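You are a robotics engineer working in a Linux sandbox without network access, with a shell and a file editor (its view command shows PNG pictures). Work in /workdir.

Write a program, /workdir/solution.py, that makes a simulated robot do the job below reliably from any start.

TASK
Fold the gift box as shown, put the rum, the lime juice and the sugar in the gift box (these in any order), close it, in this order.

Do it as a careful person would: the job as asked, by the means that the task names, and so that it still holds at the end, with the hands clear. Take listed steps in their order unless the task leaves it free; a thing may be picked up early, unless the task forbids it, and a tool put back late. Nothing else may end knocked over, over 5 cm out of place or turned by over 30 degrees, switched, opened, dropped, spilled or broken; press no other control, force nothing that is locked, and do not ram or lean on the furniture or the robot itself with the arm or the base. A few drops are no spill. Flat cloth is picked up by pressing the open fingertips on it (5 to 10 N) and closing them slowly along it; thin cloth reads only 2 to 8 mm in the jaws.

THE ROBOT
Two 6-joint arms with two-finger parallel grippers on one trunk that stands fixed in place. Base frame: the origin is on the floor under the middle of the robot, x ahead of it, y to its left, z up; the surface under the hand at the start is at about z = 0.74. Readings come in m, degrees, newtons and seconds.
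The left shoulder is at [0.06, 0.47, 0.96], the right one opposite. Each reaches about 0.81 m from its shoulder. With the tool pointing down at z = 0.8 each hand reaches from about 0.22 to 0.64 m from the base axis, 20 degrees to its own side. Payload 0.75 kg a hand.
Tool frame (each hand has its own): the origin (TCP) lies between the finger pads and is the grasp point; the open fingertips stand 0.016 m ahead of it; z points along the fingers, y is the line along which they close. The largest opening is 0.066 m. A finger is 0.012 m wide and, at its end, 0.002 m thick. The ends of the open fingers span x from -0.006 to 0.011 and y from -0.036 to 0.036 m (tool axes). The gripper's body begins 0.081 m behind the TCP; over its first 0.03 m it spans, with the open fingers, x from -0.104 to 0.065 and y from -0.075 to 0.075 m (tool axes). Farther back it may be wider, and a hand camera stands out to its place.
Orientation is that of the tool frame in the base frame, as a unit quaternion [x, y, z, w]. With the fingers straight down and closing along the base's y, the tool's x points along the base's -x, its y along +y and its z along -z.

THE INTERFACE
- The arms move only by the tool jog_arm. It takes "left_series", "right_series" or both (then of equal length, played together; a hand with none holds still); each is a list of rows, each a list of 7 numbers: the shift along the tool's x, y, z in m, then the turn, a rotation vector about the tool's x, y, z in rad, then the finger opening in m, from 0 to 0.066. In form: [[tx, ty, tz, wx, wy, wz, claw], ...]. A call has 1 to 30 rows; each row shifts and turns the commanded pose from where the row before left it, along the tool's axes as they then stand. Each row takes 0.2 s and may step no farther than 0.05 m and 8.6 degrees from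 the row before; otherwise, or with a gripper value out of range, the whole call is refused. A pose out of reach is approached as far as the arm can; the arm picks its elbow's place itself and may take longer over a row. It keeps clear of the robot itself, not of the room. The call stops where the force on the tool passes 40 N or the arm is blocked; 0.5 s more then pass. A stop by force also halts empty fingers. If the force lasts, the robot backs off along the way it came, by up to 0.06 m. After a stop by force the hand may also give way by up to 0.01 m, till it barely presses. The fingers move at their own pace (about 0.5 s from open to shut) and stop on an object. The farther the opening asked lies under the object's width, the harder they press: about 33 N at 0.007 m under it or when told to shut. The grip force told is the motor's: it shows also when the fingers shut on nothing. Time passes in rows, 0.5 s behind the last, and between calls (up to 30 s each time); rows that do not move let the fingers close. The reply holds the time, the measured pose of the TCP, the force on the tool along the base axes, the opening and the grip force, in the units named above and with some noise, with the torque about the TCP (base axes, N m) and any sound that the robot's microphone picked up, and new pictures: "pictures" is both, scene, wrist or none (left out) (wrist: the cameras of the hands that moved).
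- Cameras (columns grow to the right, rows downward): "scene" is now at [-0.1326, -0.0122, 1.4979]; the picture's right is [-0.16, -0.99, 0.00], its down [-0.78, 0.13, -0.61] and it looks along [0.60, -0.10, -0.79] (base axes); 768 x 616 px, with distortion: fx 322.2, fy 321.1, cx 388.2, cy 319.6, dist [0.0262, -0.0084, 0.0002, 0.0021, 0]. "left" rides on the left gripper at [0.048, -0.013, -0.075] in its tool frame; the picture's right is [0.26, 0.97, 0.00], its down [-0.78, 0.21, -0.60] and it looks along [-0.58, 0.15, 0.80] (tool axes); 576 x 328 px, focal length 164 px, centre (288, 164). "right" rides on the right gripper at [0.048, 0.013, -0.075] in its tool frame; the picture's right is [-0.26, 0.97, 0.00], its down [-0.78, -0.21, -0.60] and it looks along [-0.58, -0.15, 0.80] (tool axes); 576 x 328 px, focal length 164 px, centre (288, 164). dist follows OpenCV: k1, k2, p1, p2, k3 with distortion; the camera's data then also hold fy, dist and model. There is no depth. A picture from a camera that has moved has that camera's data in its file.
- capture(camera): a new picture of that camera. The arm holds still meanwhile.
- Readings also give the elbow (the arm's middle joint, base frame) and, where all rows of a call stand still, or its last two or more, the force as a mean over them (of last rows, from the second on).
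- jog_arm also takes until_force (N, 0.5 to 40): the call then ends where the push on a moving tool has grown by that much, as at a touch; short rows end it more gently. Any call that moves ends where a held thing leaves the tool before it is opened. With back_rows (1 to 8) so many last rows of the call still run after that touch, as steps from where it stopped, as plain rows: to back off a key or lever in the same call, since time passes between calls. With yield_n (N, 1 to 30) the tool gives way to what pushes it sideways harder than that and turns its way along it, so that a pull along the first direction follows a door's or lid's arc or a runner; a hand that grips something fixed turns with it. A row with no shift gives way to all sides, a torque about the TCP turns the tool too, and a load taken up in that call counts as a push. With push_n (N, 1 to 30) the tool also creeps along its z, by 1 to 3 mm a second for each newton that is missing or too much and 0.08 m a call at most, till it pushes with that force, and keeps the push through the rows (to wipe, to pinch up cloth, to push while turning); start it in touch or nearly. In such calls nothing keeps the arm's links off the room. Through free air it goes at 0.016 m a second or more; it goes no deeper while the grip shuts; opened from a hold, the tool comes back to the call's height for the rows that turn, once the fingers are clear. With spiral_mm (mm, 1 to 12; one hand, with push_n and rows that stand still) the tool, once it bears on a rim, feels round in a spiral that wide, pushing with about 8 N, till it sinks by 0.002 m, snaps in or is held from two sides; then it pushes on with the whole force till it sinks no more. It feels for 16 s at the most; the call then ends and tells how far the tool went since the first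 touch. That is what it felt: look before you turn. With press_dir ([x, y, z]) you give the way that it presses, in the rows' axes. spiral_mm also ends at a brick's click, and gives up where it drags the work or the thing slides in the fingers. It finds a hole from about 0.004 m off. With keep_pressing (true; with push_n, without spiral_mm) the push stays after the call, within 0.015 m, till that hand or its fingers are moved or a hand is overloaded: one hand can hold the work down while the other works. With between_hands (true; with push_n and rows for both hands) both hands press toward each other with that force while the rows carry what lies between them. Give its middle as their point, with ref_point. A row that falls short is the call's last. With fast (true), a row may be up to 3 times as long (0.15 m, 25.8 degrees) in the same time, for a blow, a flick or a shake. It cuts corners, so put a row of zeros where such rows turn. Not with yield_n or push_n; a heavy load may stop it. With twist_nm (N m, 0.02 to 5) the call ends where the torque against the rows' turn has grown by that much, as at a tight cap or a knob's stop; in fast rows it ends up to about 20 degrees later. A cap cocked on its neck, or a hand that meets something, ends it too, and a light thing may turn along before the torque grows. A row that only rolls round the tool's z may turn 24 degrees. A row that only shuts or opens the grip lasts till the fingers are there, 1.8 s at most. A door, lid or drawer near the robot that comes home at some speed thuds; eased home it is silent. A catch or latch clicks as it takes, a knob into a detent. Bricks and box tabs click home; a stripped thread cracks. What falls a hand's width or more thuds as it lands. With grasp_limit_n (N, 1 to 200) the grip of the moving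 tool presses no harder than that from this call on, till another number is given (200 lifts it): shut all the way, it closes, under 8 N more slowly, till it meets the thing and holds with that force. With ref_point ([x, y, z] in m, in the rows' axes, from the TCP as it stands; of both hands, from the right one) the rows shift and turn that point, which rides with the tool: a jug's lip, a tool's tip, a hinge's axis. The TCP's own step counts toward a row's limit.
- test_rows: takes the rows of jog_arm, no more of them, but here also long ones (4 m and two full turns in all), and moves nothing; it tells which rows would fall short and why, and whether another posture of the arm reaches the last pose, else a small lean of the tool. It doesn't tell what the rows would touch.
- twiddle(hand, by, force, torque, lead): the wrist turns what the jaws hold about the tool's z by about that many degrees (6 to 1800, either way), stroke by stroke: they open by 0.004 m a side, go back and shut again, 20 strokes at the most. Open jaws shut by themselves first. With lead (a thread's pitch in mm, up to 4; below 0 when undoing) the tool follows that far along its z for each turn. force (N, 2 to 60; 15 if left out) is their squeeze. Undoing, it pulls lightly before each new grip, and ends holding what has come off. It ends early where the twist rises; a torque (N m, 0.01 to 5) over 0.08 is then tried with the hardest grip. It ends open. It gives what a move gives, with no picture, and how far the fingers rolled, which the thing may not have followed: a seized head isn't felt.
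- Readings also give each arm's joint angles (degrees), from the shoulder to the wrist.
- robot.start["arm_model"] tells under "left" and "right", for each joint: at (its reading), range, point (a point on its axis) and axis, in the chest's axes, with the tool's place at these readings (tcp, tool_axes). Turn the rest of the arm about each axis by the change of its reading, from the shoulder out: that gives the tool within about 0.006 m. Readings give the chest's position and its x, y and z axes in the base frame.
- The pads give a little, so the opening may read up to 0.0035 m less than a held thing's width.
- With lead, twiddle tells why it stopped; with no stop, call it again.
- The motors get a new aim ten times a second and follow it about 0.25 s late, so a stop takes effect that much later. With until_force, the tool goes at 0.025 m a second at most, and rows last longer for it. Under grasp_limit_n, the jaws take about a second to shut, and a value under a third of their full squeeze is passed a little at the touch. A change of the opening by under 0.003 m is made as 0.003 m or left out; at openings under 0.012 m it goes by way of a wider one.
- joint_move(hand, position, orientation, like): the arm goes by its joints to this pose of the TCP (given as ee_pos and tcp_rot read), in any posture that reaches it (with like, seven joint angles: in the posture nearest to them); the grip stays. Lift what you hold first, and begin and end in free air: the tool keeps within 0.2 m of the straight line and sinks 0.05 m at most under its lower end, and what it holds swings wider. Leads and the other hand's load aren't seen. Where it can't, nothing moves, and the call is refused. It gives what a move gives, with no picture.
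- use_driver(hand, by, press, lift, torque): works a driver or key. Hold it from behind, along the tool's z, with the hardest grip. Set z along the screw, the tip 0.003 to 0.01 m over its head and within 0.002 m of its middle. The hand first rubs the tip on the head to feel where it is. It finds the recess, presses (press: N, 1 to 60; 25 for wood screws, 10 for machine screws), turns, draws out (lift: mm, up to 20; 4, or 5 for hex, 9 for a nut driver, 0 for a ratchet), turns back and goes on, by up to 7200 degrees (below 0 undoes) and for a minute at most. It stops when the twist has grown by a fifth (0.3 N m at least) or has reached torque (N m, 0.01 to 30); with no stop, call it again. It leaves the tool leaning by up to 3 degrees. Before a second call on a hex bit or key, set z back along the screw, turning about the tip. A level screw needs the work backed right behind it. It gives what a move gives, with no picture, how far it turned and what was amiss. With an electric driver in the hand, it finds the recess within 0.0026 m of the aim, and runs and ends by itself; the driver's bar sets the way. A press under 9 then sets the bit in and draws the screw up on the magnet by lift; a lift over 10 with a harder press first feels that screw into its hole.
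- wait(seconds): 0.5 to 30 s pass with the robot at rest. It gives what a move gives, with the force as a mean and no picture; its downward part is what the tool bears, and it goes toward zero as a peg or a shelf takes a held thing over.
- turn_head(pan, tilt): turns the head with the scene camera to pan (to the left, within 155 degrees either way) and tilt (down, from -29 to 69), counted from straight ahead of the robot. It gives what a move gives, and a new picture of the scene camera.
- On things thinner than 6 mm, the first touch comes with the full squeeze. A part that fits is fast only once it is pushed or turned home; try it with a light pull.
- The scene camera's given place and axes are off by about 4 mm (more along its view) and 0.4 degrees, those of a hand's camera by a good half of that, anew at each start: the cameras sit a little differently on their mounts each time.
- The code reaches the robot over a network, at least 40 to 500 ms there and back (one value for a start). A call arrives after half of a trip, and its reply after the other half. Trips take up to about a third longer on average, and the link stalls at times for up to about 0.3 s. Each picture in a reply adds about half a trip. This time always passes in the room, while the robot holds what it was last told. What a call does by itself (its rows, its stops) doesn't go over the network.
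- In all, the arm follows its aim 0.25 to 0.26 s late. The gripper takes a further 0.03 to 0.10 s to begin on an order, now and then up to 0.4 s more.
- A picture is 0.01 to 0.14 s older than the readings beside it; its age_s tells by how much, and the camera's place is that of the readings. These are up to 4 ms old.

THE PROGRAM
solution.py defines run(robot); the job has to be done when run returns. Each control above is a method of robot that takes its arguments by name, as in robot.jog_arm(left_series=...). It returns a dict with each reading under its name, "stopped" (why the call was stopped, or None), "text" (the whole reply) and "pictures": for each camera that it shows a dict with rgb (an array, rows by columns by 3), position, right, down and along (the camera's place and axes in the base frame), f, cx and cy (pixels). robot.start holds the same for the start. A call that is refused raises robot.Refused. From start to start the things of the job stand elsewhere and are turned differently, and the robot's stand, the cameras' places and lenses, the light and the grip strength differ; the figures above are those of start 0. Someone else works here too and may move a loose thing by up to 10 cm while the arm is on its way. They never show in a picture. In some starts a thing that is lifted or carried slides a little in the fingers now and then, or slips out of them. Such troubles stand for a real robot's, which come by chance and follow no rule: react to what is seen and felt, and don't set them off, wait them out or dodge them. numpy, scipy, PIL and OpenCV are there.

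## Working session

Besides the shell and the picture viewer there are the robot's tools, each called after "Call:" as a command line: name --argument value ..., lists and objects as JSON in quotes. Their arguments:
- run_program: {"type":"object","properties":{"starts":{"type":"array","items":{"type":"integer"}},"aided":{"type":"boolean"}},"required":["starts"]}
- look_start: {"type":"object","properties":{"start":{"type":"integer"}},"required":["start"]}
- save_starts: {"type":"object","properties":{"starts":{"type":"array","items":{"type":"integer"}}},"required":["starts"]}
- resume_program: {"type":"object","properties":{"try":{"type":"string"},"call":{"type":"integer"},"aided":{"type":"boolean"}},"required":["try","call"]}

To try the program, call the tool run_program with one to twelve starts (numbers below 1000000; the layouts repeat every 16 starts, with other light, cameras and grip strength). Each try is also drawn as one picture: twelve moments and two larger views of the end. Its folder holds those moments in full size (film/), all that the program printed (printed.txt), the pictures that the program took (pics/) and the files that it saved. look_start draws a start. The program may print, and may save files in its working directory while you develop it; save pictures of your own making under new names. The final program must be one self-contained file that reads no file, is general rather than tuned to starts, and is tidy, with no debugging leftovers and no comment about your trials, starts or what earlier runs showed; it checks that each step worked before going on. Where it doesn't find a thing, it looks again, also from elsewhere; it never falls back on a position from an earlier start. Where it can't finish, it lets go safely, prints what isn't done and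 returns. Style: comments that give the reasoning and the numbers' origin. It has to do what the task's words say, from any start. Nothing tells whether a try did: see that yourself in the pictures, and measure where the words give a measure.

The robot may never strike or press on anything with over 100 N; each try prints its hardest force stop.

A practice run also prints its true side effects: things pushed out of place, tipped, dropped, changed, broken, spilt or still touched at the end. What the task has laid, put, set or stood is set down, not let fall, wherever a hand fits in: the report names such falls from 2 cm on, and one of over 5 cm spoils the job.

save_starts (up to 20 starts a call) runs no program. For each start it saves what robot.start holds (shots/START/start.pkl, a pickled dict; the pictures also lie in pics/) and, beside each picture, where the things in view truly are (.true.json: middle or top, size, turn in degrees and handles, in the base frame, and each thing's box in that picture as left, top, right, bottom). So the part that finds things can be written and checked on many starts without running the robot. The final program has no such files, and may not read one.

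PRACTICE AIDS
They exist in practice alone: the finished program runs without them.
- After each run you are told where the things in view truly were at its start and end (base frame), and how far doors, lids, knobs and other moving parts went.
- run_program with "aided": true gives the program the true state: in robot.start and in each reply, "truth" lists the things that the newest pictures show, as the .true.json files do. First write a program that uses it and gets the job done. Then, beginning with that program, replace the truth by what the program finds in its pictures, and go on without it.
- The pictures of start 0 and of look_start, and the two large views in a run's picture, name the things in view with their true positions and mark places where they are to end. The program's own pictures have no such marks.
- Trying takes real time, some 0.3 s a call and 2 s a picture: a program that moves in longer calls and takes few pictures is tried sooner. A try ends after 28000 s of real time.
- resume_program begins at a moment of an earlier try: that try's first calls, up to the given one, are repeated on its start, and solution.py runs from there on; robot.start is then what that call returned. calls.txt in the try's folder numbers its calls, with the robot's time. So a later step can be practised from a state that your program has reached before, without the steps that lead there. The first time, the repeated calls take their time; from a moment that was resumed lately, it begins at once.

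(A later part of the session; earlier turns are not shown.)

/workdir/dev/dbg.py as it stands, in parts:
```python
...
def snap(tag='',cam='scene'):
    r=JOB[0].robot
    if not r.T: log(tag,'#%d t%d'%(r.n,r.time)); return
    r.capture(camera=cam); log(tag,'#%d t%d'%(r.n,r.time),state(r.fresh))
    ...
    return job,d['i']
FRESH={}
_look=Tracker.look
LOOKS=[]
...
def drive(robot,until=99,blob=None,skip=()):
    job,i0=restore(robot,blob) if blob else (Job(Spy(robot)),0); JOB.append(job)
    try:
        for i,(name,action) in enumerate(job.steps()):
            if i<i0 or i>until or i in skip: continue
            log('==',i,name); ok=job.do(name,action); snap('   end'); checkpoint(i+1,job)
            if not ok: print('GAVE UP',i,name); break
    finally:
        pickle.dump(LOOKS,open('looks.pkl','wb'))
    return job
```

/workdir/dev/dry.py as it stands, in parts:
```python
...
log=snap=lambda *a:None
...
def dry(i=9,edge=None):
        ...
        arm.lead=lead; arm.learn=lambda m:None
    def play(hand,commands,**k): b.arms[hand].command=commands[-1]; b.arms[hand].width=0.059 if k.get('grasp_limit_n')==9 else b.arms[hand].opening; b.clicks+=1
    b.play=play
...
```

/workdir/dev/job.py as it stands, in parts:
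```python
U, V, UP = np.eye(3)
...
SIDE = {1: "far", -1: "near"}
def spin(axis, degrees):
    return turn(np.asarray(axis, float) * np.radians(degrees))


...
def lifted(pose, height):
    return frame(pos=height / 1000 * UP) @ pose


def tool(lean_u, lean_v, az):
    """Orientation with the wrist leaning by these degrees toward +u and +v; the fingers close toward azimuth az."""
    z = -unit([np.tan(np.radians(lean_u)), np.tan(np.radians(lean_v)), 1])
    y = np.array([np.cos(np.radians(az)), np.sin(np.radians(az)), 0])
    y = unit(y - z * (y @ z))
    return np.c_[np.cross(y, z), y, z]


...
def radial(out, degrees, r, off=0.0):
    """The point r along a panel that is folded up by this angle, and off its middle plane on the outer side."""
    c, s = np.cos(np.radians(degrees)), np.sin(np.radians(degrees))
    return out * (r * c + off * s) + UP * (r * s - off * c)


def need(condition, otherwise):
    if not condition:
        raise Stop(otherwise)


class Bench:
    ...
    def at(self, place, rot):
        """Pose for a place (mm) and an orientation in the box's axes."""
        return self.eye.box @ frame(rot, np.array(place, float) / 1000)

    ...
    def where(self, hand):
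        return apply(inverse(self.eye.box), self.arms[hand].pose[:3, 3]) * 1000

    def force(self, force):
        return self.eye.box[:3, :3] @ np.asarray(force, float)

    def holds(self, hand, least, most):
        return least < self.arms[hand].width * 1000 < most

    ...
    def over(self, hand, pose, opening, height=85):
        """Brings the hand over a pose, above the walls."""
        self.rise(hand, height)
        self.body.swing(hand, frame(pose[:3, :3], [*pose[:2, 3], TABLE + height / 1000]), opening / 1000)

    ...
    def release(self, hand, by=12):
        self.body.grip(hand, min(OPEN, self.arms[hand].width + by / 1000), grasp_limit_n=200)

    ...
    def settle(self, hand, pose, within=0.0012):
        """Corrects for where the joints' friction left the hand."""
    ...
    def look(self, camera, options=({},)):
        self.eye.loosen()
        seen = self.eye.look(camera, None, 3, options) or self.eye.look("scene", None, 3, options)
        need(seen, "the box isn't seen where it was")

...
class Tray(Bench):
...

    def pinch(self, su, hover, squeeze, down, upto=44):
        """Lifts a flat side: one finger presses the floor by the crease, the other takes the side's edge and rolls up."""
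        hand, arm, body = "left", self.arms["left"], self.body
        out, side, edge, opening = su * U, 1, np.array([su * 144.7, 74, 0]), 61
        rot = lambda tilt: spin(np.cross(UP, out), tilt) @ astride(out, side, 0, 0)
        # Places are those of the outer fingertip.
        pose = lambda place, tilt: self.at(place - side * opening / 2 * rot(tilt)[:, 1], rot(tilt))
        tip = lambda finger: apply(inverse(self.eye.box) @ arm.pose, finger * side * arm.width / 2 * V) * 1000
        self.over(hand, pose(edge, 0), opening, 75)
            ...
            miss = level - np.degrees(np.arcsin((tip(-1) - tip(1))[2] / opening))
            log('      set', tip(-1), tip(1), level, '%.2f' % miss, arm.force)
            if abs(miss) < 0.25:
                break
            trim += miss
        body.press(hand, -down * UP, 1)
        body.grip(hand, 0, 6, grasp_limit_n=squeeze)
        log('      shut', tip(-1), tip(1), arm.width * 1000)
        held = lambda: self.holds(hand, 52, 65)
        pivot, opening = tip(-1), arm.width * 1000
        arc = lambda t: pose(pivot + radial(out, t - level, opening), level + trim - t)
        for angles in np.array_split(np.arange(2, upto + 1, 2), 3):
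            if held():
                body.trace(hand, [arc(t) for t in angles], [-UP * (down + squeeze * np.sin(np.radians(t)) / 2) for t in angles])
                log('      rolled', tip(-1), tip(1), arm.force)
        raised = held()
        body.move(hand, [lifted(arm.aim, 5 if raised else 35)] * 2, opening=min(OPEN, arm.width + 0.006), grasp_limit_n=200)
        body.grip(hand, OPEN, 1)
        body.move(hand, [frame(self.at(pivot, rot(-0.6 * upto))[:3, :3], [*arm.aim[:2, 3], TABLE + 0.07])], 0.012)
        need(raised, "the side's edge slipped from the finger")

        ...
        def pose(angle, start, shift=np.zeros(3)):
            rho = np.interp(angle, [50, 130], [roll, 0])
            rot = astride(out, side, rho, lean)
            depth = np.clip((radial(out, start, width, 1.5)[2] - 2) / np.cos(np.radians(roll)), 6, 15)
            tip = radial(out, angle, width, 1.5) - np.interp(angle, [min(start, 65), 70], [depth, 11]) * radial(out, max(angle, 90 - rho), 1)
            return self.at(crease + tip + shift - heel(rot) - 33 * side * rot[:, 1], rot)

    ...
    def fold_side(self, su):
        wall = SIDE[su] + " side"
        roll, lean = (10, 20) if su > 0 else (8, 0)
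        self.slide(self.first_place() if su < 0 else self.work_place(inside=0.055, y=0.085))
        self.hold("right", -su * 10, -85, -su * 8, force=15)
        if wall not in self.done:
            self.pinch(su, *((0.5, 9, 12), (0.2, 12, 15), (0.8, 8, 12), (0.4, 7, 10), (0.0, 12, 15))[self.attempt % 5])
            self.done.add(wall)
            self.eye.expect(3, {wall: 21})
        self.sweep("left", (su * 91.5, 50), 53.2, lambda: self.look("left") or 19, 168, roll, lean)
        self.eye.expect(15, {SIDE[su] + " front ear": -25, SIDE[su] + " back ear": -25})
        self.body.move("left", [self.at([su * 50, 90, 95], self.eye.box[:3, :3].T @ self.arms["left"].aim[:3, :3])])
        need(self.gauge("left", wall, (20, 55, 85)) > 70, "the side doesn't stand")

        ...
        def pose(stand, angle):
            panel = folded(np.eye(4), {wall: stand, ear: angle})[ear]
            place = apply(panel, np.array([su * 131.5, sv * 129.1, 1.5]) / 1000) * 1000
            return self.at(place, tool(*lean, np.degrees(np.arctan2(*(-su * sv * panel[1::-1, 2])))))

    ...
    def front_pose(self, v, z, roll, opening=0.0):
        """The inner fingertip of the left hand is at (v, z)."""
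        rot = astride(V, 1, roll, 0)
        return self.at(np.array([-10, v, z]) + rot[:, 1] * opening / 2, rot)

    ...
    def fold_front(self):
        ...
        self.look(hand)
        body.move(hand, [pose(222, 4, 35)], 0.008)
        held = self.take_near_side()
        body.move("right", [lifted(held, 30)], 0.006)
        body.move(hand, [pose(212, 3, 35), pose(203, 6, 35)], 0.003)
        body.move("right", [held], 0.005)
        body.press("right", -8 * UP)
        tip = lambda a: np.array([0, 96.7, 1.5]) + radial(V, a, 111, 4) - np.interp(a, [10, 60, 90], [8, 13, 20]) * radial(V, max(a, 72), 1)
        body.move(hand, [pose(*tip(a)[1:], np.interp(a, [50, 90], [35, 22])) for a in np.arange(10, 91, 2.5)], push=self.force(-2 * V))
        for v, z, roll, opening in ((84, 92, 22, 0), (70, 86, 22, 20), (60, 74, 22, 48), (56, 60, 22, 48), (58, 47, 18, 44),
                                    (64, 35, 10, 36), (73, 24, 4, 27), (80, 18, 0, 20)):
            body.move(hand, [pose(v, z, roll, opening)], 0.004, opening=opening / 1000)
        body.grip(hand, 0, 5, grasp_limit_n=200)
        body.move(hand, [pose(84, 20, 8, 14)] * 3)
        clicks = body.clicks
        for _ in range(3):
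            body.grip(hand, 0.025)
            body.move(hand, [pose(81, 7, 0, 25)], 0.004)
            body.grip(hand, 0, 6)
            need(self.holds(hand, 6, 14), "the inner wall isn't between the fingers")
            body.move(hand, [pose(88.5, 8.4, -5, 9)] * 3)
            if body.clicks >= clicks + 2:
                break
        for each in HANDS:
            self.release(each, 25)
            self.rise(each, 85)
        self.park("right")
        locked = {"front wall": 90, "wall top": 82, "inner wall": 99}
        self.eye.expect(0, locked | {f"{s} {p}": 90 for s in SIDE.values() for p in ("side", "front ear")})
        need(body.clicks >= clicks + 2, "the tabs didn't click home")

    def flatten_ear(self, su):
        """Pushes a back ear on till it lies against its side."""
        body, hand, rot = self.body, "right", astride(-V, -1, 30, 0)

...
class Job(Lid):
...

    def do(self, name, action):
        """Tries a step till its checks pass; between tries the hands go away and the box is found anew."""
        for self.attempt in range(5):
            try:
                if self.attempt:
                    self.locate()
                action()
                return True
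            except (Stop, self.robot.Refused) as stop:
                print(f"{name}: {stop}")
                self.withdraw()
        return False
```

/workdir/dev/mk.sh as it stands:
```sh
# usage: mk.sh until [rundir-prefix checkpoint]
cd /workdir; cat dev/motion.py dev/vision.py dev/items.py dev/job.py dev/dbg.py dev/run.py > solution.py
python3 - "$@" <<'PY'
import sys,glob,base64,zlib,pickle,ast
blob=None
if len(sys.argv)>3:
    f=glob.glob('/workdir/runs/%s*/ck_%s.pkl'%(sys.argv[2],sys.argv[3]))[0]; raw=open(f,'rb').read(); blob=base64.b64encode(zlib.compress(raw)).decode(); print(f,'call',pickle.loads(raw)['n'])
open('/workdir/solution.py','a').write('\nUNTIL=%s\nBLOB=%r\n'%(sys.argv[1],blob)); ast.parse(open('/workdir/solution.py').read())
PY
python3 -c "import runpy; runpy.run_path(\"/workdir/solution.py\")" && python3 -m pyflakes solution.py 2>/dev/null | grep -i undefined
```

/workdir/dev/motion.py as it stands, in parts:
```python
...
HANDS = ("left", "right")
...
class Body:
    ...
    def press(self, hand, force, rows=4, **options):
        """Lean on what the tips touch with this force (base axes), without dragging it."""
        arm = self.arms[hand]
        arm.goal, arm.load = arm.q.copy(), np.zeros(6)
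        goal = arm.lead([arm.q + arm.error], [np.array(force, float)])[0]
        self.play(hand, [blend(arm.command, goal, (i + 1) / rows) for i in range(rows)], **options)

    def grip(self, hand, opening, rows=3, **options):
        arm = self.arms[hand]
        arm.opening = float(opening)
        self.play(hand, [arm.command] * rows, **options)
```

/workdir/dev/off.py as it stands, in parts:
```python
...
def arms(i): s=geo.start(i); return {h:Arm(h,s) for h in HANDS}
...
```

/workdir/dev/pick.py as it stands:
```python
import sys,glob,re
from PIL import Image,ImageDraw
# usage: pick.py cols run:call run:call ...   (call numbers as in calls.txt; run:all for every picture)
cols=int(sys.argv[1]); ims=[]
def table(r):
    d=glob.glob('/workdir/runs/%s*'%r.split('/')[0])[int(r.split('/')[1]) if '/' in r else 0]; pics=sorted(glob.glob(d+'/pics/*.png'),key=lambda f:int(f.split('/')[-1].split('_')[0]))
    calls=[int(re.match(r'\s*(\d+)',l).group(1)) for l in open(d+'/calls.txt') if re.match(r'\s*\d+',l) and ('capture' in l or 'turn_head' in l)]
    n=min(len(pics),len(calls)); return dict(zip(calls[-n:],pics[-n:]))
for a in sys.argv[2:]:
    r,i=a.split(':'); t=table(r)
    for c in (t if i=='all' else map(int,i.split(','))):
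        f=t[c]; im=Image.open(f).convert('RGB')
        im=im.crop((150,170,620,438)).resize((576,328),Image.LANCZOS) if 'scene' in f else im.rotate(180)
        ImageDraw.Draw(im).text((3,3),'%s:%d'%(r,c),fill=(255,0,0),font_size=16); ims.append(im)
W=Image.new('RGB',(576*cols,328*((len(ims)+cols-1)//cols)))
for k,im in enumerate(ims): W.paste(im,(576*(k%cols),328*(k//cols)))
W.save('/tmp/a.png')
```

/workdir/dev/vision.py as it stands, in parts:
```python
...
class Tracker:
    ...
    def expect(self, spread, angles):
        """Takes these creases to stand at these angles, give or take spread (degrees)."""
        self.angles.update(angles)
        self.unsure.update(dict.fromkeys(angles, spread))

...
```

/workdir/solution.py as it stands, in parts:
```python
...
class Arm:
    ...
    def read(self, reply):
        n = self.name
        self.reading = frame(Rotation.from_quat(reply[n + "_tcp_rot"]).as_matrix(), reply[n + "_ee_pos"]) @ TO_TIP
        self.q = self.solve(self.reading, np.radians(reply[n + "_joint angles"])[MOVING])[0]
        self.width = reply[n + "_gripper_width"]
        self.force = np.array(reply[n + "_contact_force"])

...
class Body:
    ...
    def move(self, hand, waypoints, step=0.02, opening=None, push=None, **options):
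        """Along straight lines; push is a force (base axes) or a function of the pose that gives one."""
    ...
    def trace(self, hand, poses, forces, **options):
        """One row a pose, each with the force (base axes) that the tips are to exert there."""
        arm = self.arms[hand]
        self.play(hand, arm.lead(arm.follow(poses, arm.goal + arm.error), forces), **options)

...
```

View /tmp/a.png

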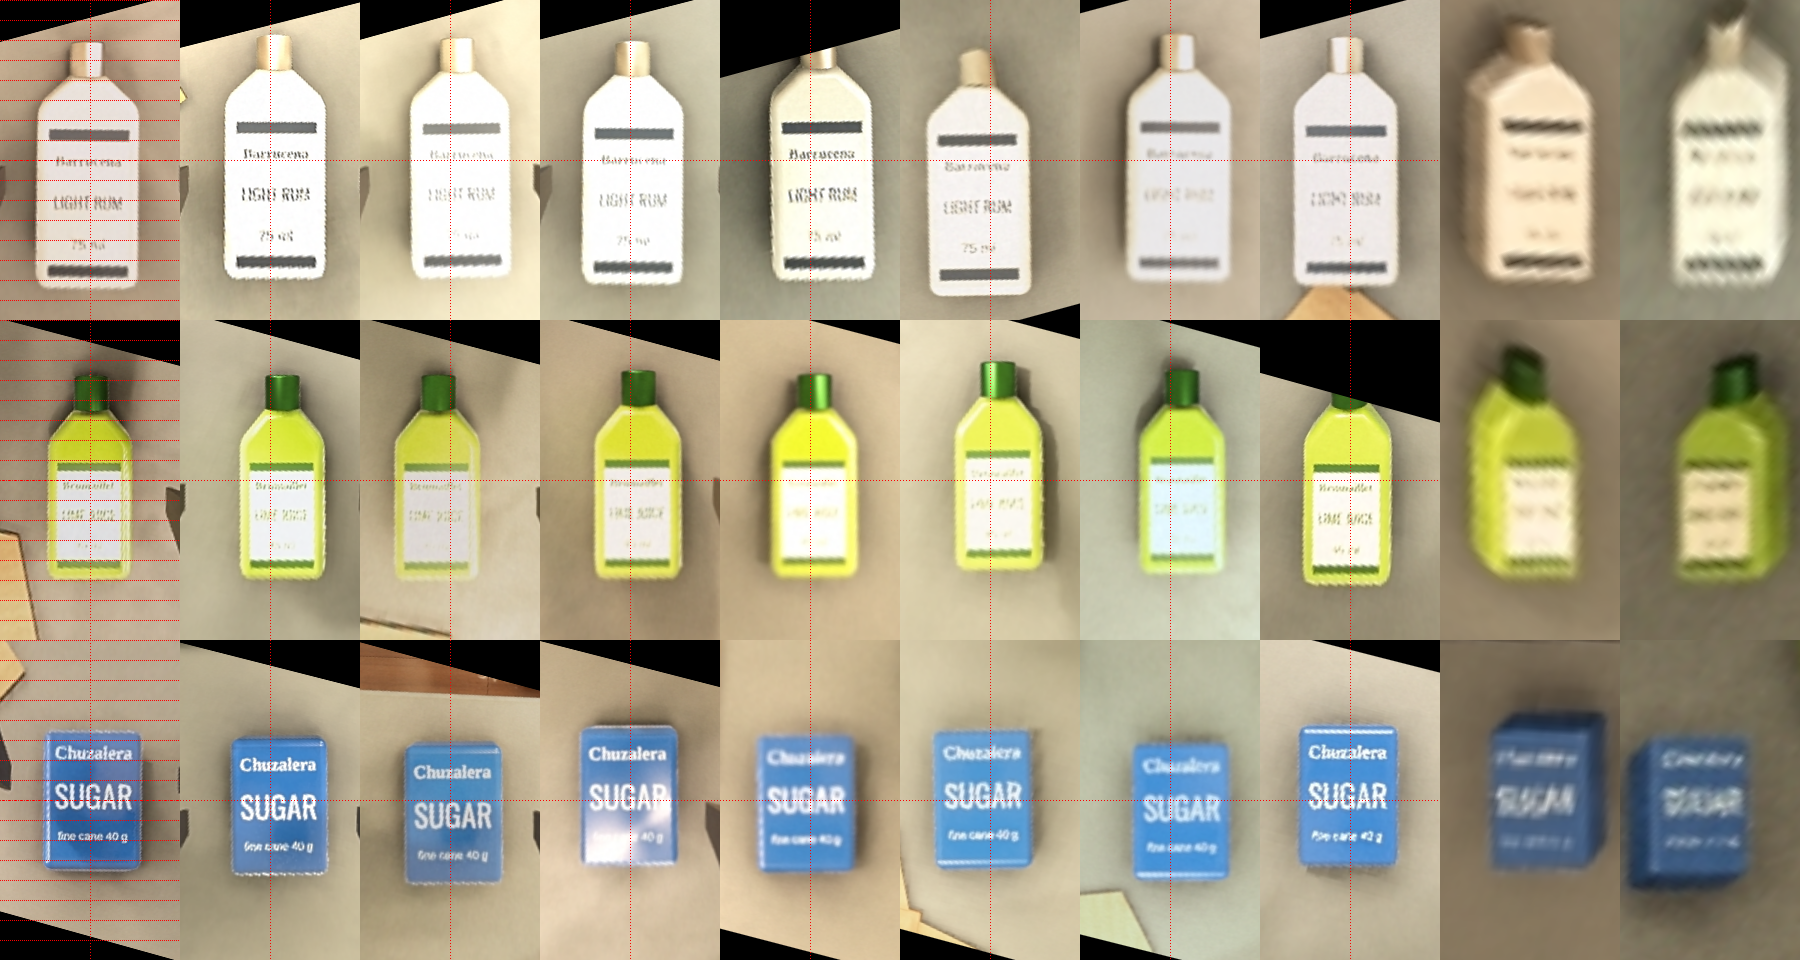

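```bash
cd /workdir; python3 - <<'EOF'
s=open('dev/job.py').read()
a=s.index("        held = lambda: self.holds(hand, 52, 65)"); b=s.index("        body.move(hand, [lifted(arm.aim, 5 if raised")
s=s[:a]+'''        need(self.holds(hand, 54, 65), "the finger slid over the side's edge")
        pivot, opening, angles = tip(-1), arm.width * 1000, np.linspace(0, upto, 15)[1:]
        body.trace(hand, [pose(pivot + 2 * np.sin(np.radians(t)) * UP + radial(out, t - level, opening), level + trim - t) for t in angles],
                   [-UP * down * (1 - t / 150) for t in angles])
        log('      rolled', tip(-1), tip(1), arm.force); snap('      roll')
        raised = np.hypot(su * tip(1)[0] - 91.5, tip(1)[2] - board) > 47
'''+s[b:]
s=s.replace("down, upto=44)","down, upto=42)")
s=s.replace("((0.5, 9, 12), (0.2, 12, 15), (0.8, 8, 12), (0.4, 7, 10), (0.0, 12, 15))","((0.4, 12, 14), (0.1, 14, 15), (0.7, 12, 14), (0.3, 10, 12), (0.0, 15, 15))")
s=s.replace("""            body.move(hand, [pose(v, z, roll, opening)], 0.004, opening=opening / 1000)
""","""            body.move(hand, [pose(v, z, roll, opening)], 0.004, opening=opening / 1000); snap('      way %s %s' % (v, z), hand); log('        ', self.where(hand), self.arms[hand].force)
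""")
s=s.replace("""push=self.force(-2 * V))
        for v, z""","""push=self.force(-2 * V)); snap('      up', hand)
        for v, z""")
s=s.replace("""        body.move(hand, [pose(84, 20, 8, 14)] * 3)
""","""        body.move(hand, [pose(84, 20, 8, 14)] * 3); snap('      roll8', hand)
""")
s=s.replace("""            body.move(hand, [pose(88.5, 8.4, -5, 9)] * 3)
""","""            snap('      low', hand); body.move(hand, [pose(88.5, 8.4, -5, 9)] * 3); snap('      roll-5', hand)
""")
open('dev/job.py','w').write(s)
d=open('dev/dry.py').read().replace("k.get('grasp_limit_n')==9","k.get('grasp_limit_n')==12"); open('dev/dry.py','w').write(d)
d=open('dev/dbg.py').read()
if 'TRIES' not in d: d=d.replace("log('==',i,name); ok=job.do(name,action)","log('==',i,name); ok=job.do(name,action,TRIES)").replace("FRESH={}","FRESH={}\nTRIES=5")
open('dev/dbg.py','w').write(d)
s=open('dev/job.py').read().replace("def do(self, name, action):","def do(self, name, action, tries=5):").replace("for self.attempt in range(5):","for self.attempt in range(tries):"); open('dev/job.py','w').write(s)
EOF
sh dev/mk.sh 7 081_start9 7; echo "TRIES=1" >> solution.py
```

```text
/workdir/runs/081_start9/ck_7.pkl call 266
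```

Call:
resume_program --try "081_start9" --call 266 --aided true

```text
start 9: the program ran to its end; ended at 635 s after 77 calls; force stops 0; side effects: none; picture: runs/082_start9/film.png
truly, at the start (base frame, m): gift box middle [0.406, 0.096, 0.741], turned 180.0 degrees; rum middle [0.667, 0.404, 0.751], turned 123.0 degrees; gift box inside top [0.405, 0.094, 0.743], turned 180.0 degrees; lime juice middle [0.609, -0.444, 0.75], turned 69.0 degrees; sugar middle [0.325, -0.393, 0.751], turned -136.0 degrees; gift box front wall middle [0.406, 0.219, 0.741], turned to -0.0 degrees (shut 90.0, open 0.0); gift box wall top middle [0.407, 0.249, 0.741], turned to -0.0 degrees (shut 90.0, open 0.0); gift box right front ear middle [0.288, 0.219, 0.741], turned to -0.0 degrees (shut 90.0, open 0.0); gift box inner wall middle [0.407, 0.278, 0.741], turned to -0.0 degrees (shut 90.0, open 0.0); gift box right side middle [0.287, 0.097, 0.741], turned to 0.0 degrees (shut 90.0, open 0.0); gift box left front ear middle [0.524, 0.217, 0.741], turned to -0.0 degrees (shut 90.0, open 0.0); gift box right lid wing middle [0.296, -0.148, 0.741], turned to 0.0 degrees (shut 90.0, open 0.0); gift box left side middle [0.524, 0.095, 0.741], turned to 0.0 degrees (shut 90.0, open 0.0); gift box lid middle [0.404, -0.145, 0.741], turned to 0.0 degrees (shut 90.0, open 0.0); gift box right back ear middle [0.287, -0.026, 0.741], turned to 0.0 degrees (shut 90.0, open 0.0); gift box back wall middle [0.405, -0.027, 0.741], turned to -0.0 degrees (shut 90.0, open 0.0)
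truly, at the end (base frame, m): gift box middle [0.354, 0.078, 0.741], turned -178.0 degrees; rum middle [0.667, 0.404, 0.751], turned 123.0 degrees; gift box inside top [0.354, 0.076, 0.743], turned -178.0 degrees; lime juice middle [0.609, -0.444, 0.75], turned 69.0 degrees; sugar middle [0.314, -0.457, 0.751], turned -135.0 degrees; gift box lid flap middle [0.365, -0.277, 0.742], turned to 0.1 degrees (shut 90.0, open 0.0); gift box wall top middle [0.351, 0.208, 0.786], turned to 33.1 degrees (shut 90.0, open 0.0); gift box inner wall middle [0.351, 0.184, 0.8], turned to 71.7 degrees (shut 90.0, open 0.0); gift box front wall middle [0.351, 0.191, 0.762], turned to 51.4 degrees (shut 90.0, open 0.0); gift box right front ear middle [0.288, 0.171, 0.769], turned to 85.4 degrees (shut 90.0, open 0.0); gift box lid middle [0.361, -0.163, 0.742], turned to -0.2 degrees (shut 90.0, open 0.0); gift box right lid wing middle [0.254, -0.17, 0.742], turned to 1.1 degrees (shut 90.0, open 0.0); gift box left lid wing middle [0.469, -0.164, 0.742], turned to 0.2 degrees (shut 90.0, open 0.0); gift box right side middle [0.262, 0.075, 0.768], turned to 87.6 degrees (shut 90.0, open 0.0); gift box left side middle [0.45, 0.081, 0.768], turned to 81.8 degrees (shut 90.0, open 0.0); gift box back wall middle [0.358, -0.045, 0.742], turned to 0.1 degrees (shut 90.0, open 0.0)
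truly, parts that move: gift box front wall turns from 90 (shut) to 0 (open) degrees: -0 at the start, -0.1 to 90.5 on the way, 51.4 at the end; gift box wall top turns from 90 (shut) to 0 (open) degrees: -0 at the start, -0 to 59.7 on the way, 33.1 at the end; gift box right front ear turns from 90 (shut) to 0 (open) degrees: -0 at the start, -75 to 134.6 on the way, 85.4 at the end; gift box inner wall turns from 90 (shut) to 0 (open) degrees: -0 at the start, -0 to 122.2 on the way, 71.7 at the end; gift box right side turns from 90 (shut) to 0 (open) degrees: 0 at the start, 0 to 160.1 on the way, 87.6 at the end; gift box left front ear turns from 90 (shut) to 0 (open) degrees: -0 at the start, -26.1 to 142 on the way, 80.8 at the end; gift box right lid wing turns from 90 (shut) to 0 (open) degrees: 0 at the start, 0 to 1.1 on the way, 1.1 at the end; gift box left side turns from 90 (shut) to 0 (open) degrees: 0 at the start, 0 to 146 on the way, 81.8 at the end
fold the front wall: the tabs didn't click home
GAVE UP 7 fold the front wall
```

```bash
cd /workdir; cut -c1-170 runs/082*/log.txt
```

```text
== 7 fold the front wall
   after slide  #267 t525 fFE75 nFE72 fBE75 nBE76 fS82 nS88 box(359 75 742 y0 t0) rum(667 404 751 y123 t0) lime(609 -444 750 y69 t0) sugar(314 -457 751 y-135 t0)
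      look #274 left 110 139 1.0 True err [1.9 2.4] 0.6 | box(358 76 742 y0 t0) | est/true 
      look #277 right 70 119 0.7 True err [3.  3.4] 0.6 |  | est/true 
      width right 1.7
      up #287 t569 FW82 WT8 IW6 fFE87 nFE89 fS76 box(360 74 741 y0 t0)
      way 84 92 #289 t571 FW90 fFE91
         [-9.1 86.9 91.4] [-7.   9.1  2.3]
      way 70 86 #291 t572 WT28 IW14 fFE95
         [-8.8 78.3 84. ] [-9.8  8.5  6.2]
      way 60 74 #293 t574 WT33 IW29 fS78
         [-6.5 77.5 70.7] [ 3.5 -2.5  9.5]
      way 56 60 #295 t576 FW88 WT36 IW54 fS80
         [-7.5 76.3 54. ] [-5.   5.3  7. ]
      way 58 47 #297 t578 FW90 WT23 IW82 nS90
         [-7.4 75.5 45. ] [-4.7  4.9 10.5]
      STOP 298 stopped in row 3 (left hand): the held thing left the tool; the commanded pose is now the 
      way 64 35 #301 t581 WT30 IW101 fFE89 fS84
         [-8.7 78.7 34.3] [-5.4  4.1  9.4]
      way 73 24 #303 t583 WT37 IW112
         [-9.  81.7 28.7] [-4.9  2.2 14.4]
      STOP 304 stopped in row 2 (left hand): the held thing left the tool; the commanded pose is now the 
      way 80 18 #307 t588 WT48 IW120 fS87 box(359 74 741 y0 t0)
         [-11.1  87.5  16.4] [-1.8 -2.   5.2]
      roll8 #310 t591 WT58 box(357 76 742 y1 t0)
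      width left 8.1
      low #314 t597 box(356 78 741 y2 t0)
      roll-5 #316 t598 box(356 77 742 y1 t1)
      width left 8.1
      low #320 t603 
      roll-5 #322 t604 WT60 box(356 78 744 y1 t2)
      width left 8.1
      low #326 t609 WT58 box(355 78 744 y2 t2)
      roll-5 #328 t610 box(355 78 745 y1 t2)
!! fold the front wall: the tabs didn't click home
   FAILED #335 t624 FW51 WT33 IW72 nFE85 fS82 nS88 box(354 78 741 y2 t0)
   FAILED left #336 t624 
   end #343 t635 
!! GAVE UP 7 fold the front wall
```

```bash
cd /workdir; cut -c1-170 runs/052_start9/printed.txt | head -30; python3 dev/pick.py 3 082_start9:287,293,297,303,307,314
```

```text
   at 35 #239 box [0.361, 0.09, 0.741] -178.0 t0 FW19 WT15 IW13 fFE75 nFE74 fBE76 nBE75 fS80 nS87
   at 62 #241 box [0.361, 0.089, 0.741] -178.0 t0 FW48 WT18 IW11 fFE77 nFE86 fBE76 nBE75 fS78 nS89
   at 90 #243 box [0.361, 0.089, 0.741] -178.0 t0 FW81 WT13 IW7 fFE87 nFE89 fBE76 nBE75 fS75 nS90
stopped in row 3 (left hand): the held thing left the tool; the commanded pose is now the measured one
 #251 box [0.361, 0.089, 0.741] -178.0 t0 FW90 WT97 IW54 fFE90 nFE90 fBE76 nBE75 fS90 nS90
```

View /tmp/a.png

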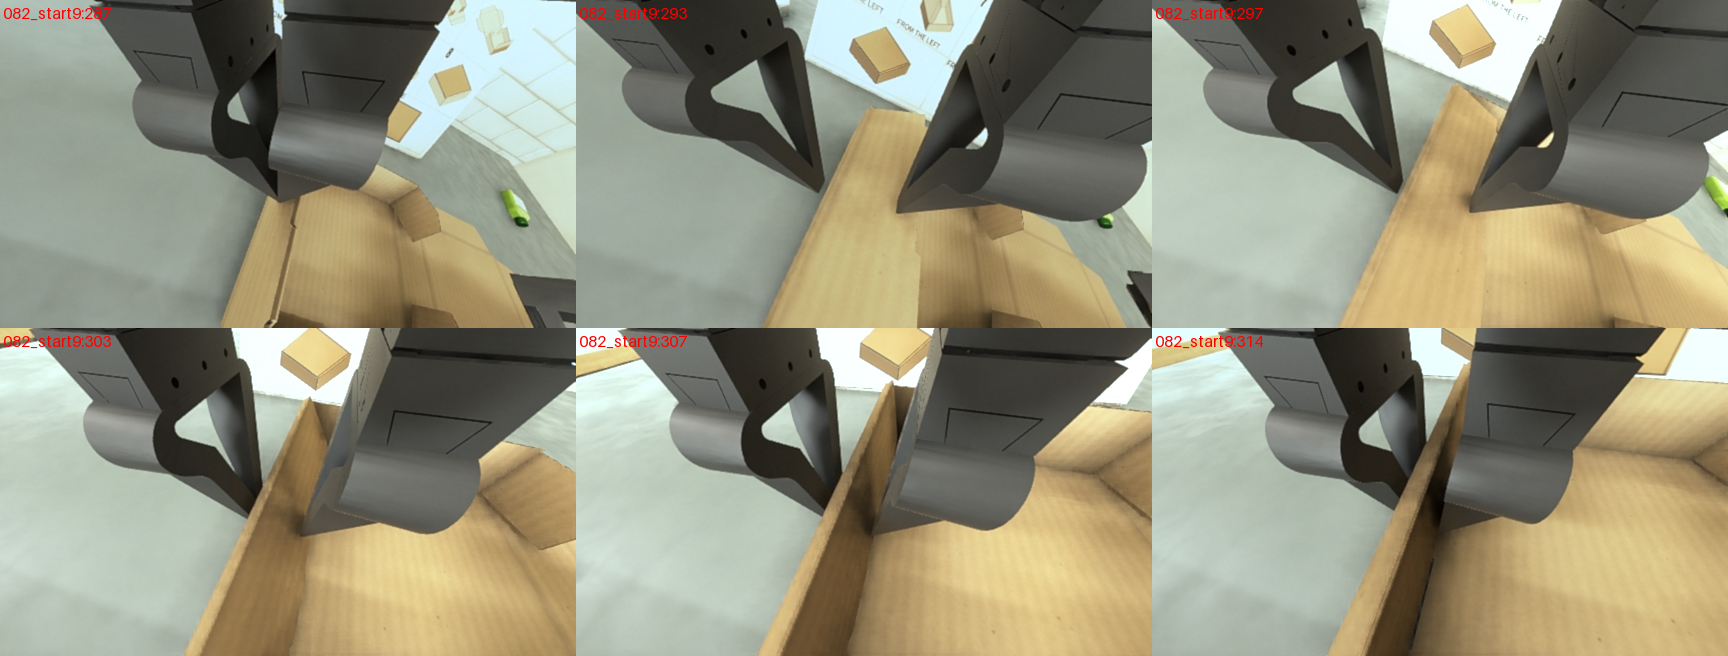

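```bash
cd /workdir; python3 - <<'EOF'
s=open('dev/job.py').read()
a=s.index("        body.grip(hand, 0, 5, grasp_limit_n=200)\n        body.move(hand, [pose(84, 20, 8, 14)]"); b=s.index("        for each in HANDS:\n            self.release(each, 25)")
s=s[:a]+'''        clicks = body.clicks
        body.move(hand, [pose(81, 9, 0, 22)], 0.004, opening=0.022)
        body.grip(hand, 0, 5, grasp_limit_n=200)
        need(self.holds(hand, 6, 14), "the inner wall isn't between the fingers"); snap('      low', hand)
        self.release("right", 25)
        rot = tool(-18, -28, 0)
        rot = rot if rot[1, 0] > 0 else rot @ spin(UP, 180)
        ridge = lambda: self.at(np.array([-66, 90.5, 58]) - 2.5 * rot[:, 0], rot)
        self.over("right", ridge(), 0, 95)
        self.eye.expect(0, {"front wall": 90, "wall top": 70, "inner wall": 110} | {f"{s} {p}": 90 for s in SIDE.values() for p in ("side", "front ear")})
        self.look("right")
        self.settle("right", lifted(ridge(), 8))
        body.grip(hand, 0, 2, grasp_limit_n=10); snap('      light', hand)
        body.move("right", [ridge()], 0.003, push=-4 * UP)
        for force in (12, 18, 24):
            body.press("right", -force * UP); snap('      press %d' % force, hand); log('        ', self.where("right"), self.arms["right"].force, self.arms[hand].width * 1000)
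            if body.clicks >= clicks + 2:
                break
        body.move("right", [lifted(ridge(), 15)], 0.005)
'''+s[b:]
s=s.replace("return self.at(np.array([-10, v, z]) + rot[:, 1] * opening / 2, rot)","return self.at(np.array([18, v, z]) + rot[:, 1] * opening / 2, rot)")
open('dev/job.py','w').write(s)
d=open('dev/dry.py').read().replace("else b.arms[hand].opening; b.clicks+=1","else b.arms[hand].opening; b.clicks+=1"); open('dev/dry.py','w').write(d)
EOF
python3 dev/dry.py 9 2 | grep -E "front wall|start"
```

```text
start 9
fold the front wall        hands 7 table 39 plate -15 -card -493 straight 42 J5 22 limit 9 
start 2
fold the front wall        hands 7 table 39 plate 7 -card -493 straight 42 J5 22 limit 9 
```

```bash
cd /workdir; wc -l dev/*.py; cat dev/motion.py
```

```text
     9 dev/an1.py
    30 dev/an2.py
    23 dev/an3.py
    19 dev/an4.py
    25 dev/an5.py
    20 dev/an6.py
    30 dev/base0.py
   108 dev/dbg.py
    65 dev/dry.py
    50 dev/exp.py
   120 dev/exp_old.py
    33 dev/geo.py
    22 dev/it0.py
    17 dev/it1.py
     9 dev/it2.py
   115 dev/items.py
   776 dev/job.py
   105 dev/job_old.py
   325 dev/job_v058.py
   470 dev/job_v075.py
   759 dev/job_v078.py
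    21 dev/kin0.py
   270 dev/motion.py
   200 dev/motion_old.py
     9 dev/off.py
    17 dev/pick.py
    26 dev/replay.py
     3 dev/run.py
    19 dev/sheet.py
   323 dev/vision.py
  4018 total
import re
from functools import partial

import numpy as np
import cv2
from scipy.spatial.transform import Rotation

HANDS = ("left", "right")
TABLE = 0.74
TIP = 0.016
OPEN = 0.066


def turn(vec):
    """Rotation matrix of a rotation vector."""
    return cv2.Rodrigues(np.asarray(vec, float))[0]


def turn_between(a, b):
    """Rotation vector (outer axes) that takes orientation a to orientation b."""
    return Rotation.from_matrix(b @ a.T).as_rotvec()


def unit(v):
    v = np.asarray(v, float)
    return v / np.linalg.norm(v)


def frame(rot=np.eye(3), pos=(0, 0, 0)):
    m = np.eye(4)
    m[:3, :3], m[:3, 3] = rot, pos
    return m


def inverse(m):
    return frame(m[:3, :3].T, -m[:3, :3].T @ m[:3, 3])


def apply(m, points):
    return np.asarray(points, float) @ m[:3, :3].T + m[:3, 3]


def blend(a, b, s):
    return frame(turn(s * turn_between(a[:3, :3], b[:3, :3])) @ a[:3, :3], a[:3, 3] + s * (b[:3, 3] - a[:3, 3]))


def gap(a, b):
    return np.linalg.norm(a[:3, 3] - b[:3, 3]), np.degrees(np.linalg.norm(turn_between(a[:3, :3], b[:3, :3])))


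TO_TIP = frame(pos=(0, 0, TIP))
MOVING = [0, 1, 3, 4, 5, 6]
MAX_ROLL, SPARE_ROLL = np.radians([170, 22])
STIFFNESS = np.array([155.0, 155, 155, 80, 80, 80])


class Stop(Exception):
    """A step can't go on as planned."""


class Arm:
    """Kinematics of one arm; all poses are those of the point between the fingertips."""

    def __init__(self, name, start):
        self.name = name
        model, chest = start["arm_model"][name], np.array(start["chest position"])
        self.axes = np.array([unit(model["axis"][j]) for j in MOVING])
        self.points = np.array(model["point"])[MOVING] + chest
        self.q0 = np.radians(model["at"])[MOVING]
        self.limits = np.radians(model["range"])[MOVING]
        self.limits[5] += [-SPARE_ROLL, SPARE_ROLL]
        u, _, vt = np.linalg.svd(np.array(model["tool_axes"]).T)
        self.home = frame(u @ vt, np.array(model["tcp"]) + chest) @ TO_TIP
        self.error = np.zeros(6)
        self.friction = np.radians([[0, -0.4, 0, 0, -0.2, 0], [0.2, 1.15, 0.58, 0.25, 0.35, 0.25]]).T.copy()
        self.doubt = np.tile(np.diag(np.radians([0.5, 0.15]) ** 2), (6, 1, 1))
        self.read(start)
        self.resync()
        self.opening = float(np.clip(self.width, 0, OPEN))

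    def read(self, reply):
        n = self.name
        self.reading = frame(Rotation.from_quat(reply[n + "_tcp_rot"]).as_matrix(), reply[n + "_ee_pos"]) @ TO_TIP
        self.q = self.solve(self.reading, np.radians(reply[n + "_joint angles"])[MOVING])[0]
        self.width = reply[n + "_gripper_width"]
        self.force = np.array(reply[n + "_contact_force"])

    def resync(self):
        """The robot now commands the pose that it measures."""
        self.command, self.goal = self.reading.copy(), self.q.copy()
        self.slack, self.load, self.travel = np.zeros((3, 6))
        self.push = np.zeros(3)

    @property
    def pose(self):
        return self.forward(self.q + self.error)[0]

    @property
    def aim(self):
        return self.forward(self.goal + self.error)[0]

    def forward(self, q):
        rot, pos, axes, points = np.eye(3), np.zeros(3), [], []
        for axis, point, angle in zip(self.axes, self.points, q - self.q0):
            axes.append(rot @ axis)
            points.append(rot @ point + pos)
            step = turn(axis * angle)
            pos = pos + rot @ (point - step @ point)
            rot = rot @ step
        pose, axes, points = frame(rot, pos) @ self.home, np.array(axes), np.array(points)
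        return pose, np.vstack([np.cross(axes, pose[:3, 3] - points).T, axes.T]), points

    def solve(self, pose, q, rounds=40):
        for _ in range(rounds):
            now, jac, _ = self.forward(q)
            miss = np.r_[pose[:3, 3] - now[:3, 3], cv2.Rodrigues(pose[:3, :3] @ now[:3, :3].T)[0].ravel()]
            if np.abs(miss).max() < 2e-5:
                break
            step = np.linalg.solve(jac.T @ jac + 1e-5 * np.eye(6), jac.T @ miss)
            q = np.clip(q + step * min(1, 0.3 / np.abs(step).max()), *self.limits.T)
        return q, np.abs(miss).max()

    def posture(self, pose):
        """True joint angles for a pose, with the elbow up and the wrist bent down; None if out of reach."""
        for roll in (0, 2, -2):
            q, miss = self.solve(pose, np.array([0.7, 0.5, 1.7, 0, 0.9, roll]))
            if miss < 1e-3 and q[4] > 0 and abs(q[3]) < 2.3:
                return q
        return None

    def follow(self, poses, q):
        """True joint angles along these poses, going on from q."""
        path = []
        for pose in poses:
            q, miss = self.solve(pose, q)
            if miss > 2e-3:
                raise Stop(f"the {self.name} hand can't reach {pose[:3, 3].round(3)}")
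            path.append(q)
        return path

    def lead(self, path, forces):
        """Commands that make the joints follow this path and the tips push with these forces."""
        commands = []
        for q, force in zip(path, forces):
            q = np.r_[q[:5], np.clip(q[5], -MAX_ROLL, MAX_ROLL)]
            step, load = q - self.error - self.goal, self.forward(q)[1][:3].T @ force / STIFFNESS
            self.slack = np.clip(self.slack + 12 * step + 3 * (load - self.load), -self.friction[:, 1], self.friction[:, 1])
            self.travel = np.where(step * self.travel >= 0, self.travel, 0) + step
            self.goal, self.load, self.push = q - self.error, load, force
            commands.append(self.forward(self.goal + self.friction[:, 0] + self.slack + load)[0])
        return commands

    def learn(self, moved):
        """After a move through free air, what each joint lags is its friction plus its unbalanced weight."""
        lag = self.solve(self.command, self.q)[0] - self.q
        for j in range(6):
            self.doubt[j] += np.diag(np.radians([0.3, 0.03]) ** 2) * min(1.0, moved / 0.15)
            if abs(self.travel[j]) < np.radians(1.0) or (j in (3, 5) and abs(self.q[4]) < 0.25):
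                continue
            seen = np.array([1.0, np.sign(self.travel[j])])
            gain = self.doubt[j] @ seen / (seen @ self.doubt[j] @ seen + np.radians(0.13) ** 2)
            self.friction[j] += gain * (lag[j] - seen @ self.friction[j])
            self.doubt[j] -= np.outer(gain, seen @ self.doubt[j])
        self.friction[:, 1] = np.maximum(self.friction[:, 1], np.radians(0.05))

    def rows(self, commands):
        rows, last = [], self.command @ inverse(TO_TIP)
        for command in commands:
            now = command @ inverse(TO_TIP)
            step = inverse(last) @ now
            rows.append([*map(float, step[:3, 3]), *map(float, Rotation.from_matrix(step[:3, :3]).as_rotvec()), self.opening])
            last = now
        return rows


def sample(start, waypoints, step, step_deg=6.0):
    poses = []
    for end in waypoints:
        dist, angle = gap(start, end)
        n = max(1, int(np.ceil(max(dist / step, angle / step_deg) - 1e-6)))
        poses += [blend(start, end, (i + 1) / n) for i in range(n)]
        start = end
    return poses


class Body:
    def __init__(self, robot):
        self.robot = robot
        self.arms = {h: Arm(h, robot.start) for h in HANDS}
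        self.clicks, self.carrying = 0, False

    def take(self, reply):
        self.clicks += str(reply.get("heard", "")).count("click")
        for arm in self.arms.values():
            arm.read(reply)
        if reply["stopped"]:
            for arm in self.arms.values():
                arm.resync()
            raise Stop(reply["stopped"])

    def play(self, hand, commands, **options):
        arm, other = self.arms[hand], self.arms[HANDS[hand == "left"]]
        state, pinning = (arm.goal, arm.slack, arm.load, arm.push), other.push
        while commands:
            commands = sample(arm.command, commands, 0.04, 8.0)
            rows, arm.command = arm.rows(commands[:30]), commands[:30][-1]
            try:
                self.take(self.robot.jog_arm(**{hand + "_series": rows}, **options))
                commands = commands[30:]
            except Stop as stop:
                # Board that springs out from between the fingers ends a call as a dropped thing does.
                if self.carrying or "left the tool" not in str(stop):
                    raise
                row = re.search(r"row (\d+)", str(stop))
                commands = commands[min(int(row[1]) if row else 1, len(commands) - 1):] if len(commands) > 1 else []
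                if pinning.any():
                    self.press(other.name, pinning, 2)
                arm.goal, arm.slack, arm.load, arm.push = state

    def move(self, hand, waypoints, step=0.02, opening=None, push=None, **options):
        """Along straight lines; push is a force (base axes) or a function of the pose that gives one."""
        arm = self.arms[hand]
        poses = sample(arm.aim, waypoints, step)
        moved = gap(arm.aim, poses[-1])[0]
        if opening is not None:
            arm.opening = float(opening)
        forces = [np.zeros(3) if push is None else push(p) if callable(push) else np.array(push, float) for p in poses]
        self.play(hand, arm.lead(arm.follow(poses, arm.goal + arm.error), forces), **options)
        if push is None:
            arm.learn(moved)

    def trace(self, hand, poses, forces, **options):
        """One row a pose, each with the force (base axes) that the tips are to exert there."""
        arm = self.arms[hand]
        self.play(hand, arm.lead(arm.follow(poses, arm.goal + arm.error), forces), **options)

    def together(self, paths, force):
        """Both hands at once along their poses (30 at most), each pushing with this force."""
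        series = {}
        for hand, poses in paths.items():
            arm = self.arms[hand]
            commands = arm.lead(arm.follow(poses, arm.goal + arm.error), [force] * len(poses))
            series[hand + "_series"], arm.command = arm.rows(commands), commands[-1]
        self.take(self.robot.jog_arm(**series))

    def swing(self, hand, pose, opening=None):
        """Through free air by the joints, which can't run into the wrist's singular pose or a joint's end."""
        arm = self.arms[hand]
        start, end = arm.goal + arm.error, arm.posture(pose)
        if end is None:
            raise Stop(f"the {hand} hand can't reach {pose[:3, 3].round(3)}")
        moved = gap(arm.aim, pose)[0]
        n = int(max(moved / 0.025, np.abs(end - start).max() / 0.1)) + 2
        if opening is not None:
            arm.opening = float(opening)
        ease = np.sin(np.linspace(0, np.pi / 2, n + 1)[1:])
        self.play(hand, arm.lead([start + s * (end - start) for s in ease], np.zeros((n, 3))))
        arm.learn(moved)

    def press(self, hand, force, rows=4, **options):
        """Lean on what the tips touch with this force (base axes), without dragging it."""
        arm = self.arms[hand]
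        arm.goal, arm.load = arm.q.copy(), np.zeros(6)
        goal = arm.lead([arm.q + arm.error], [np.array(force, float)])[0]
        self.play(hand, [blend(arm.command, goal, (i + 1) / rows) for i in range(rows)], **options)

    def grip(self, hand, opening, rows=3, **options):
        arm = self.arms[hand]
        arm.opening = float(opening)
        self.play(hand, [arm.command] * rows, **options)
```

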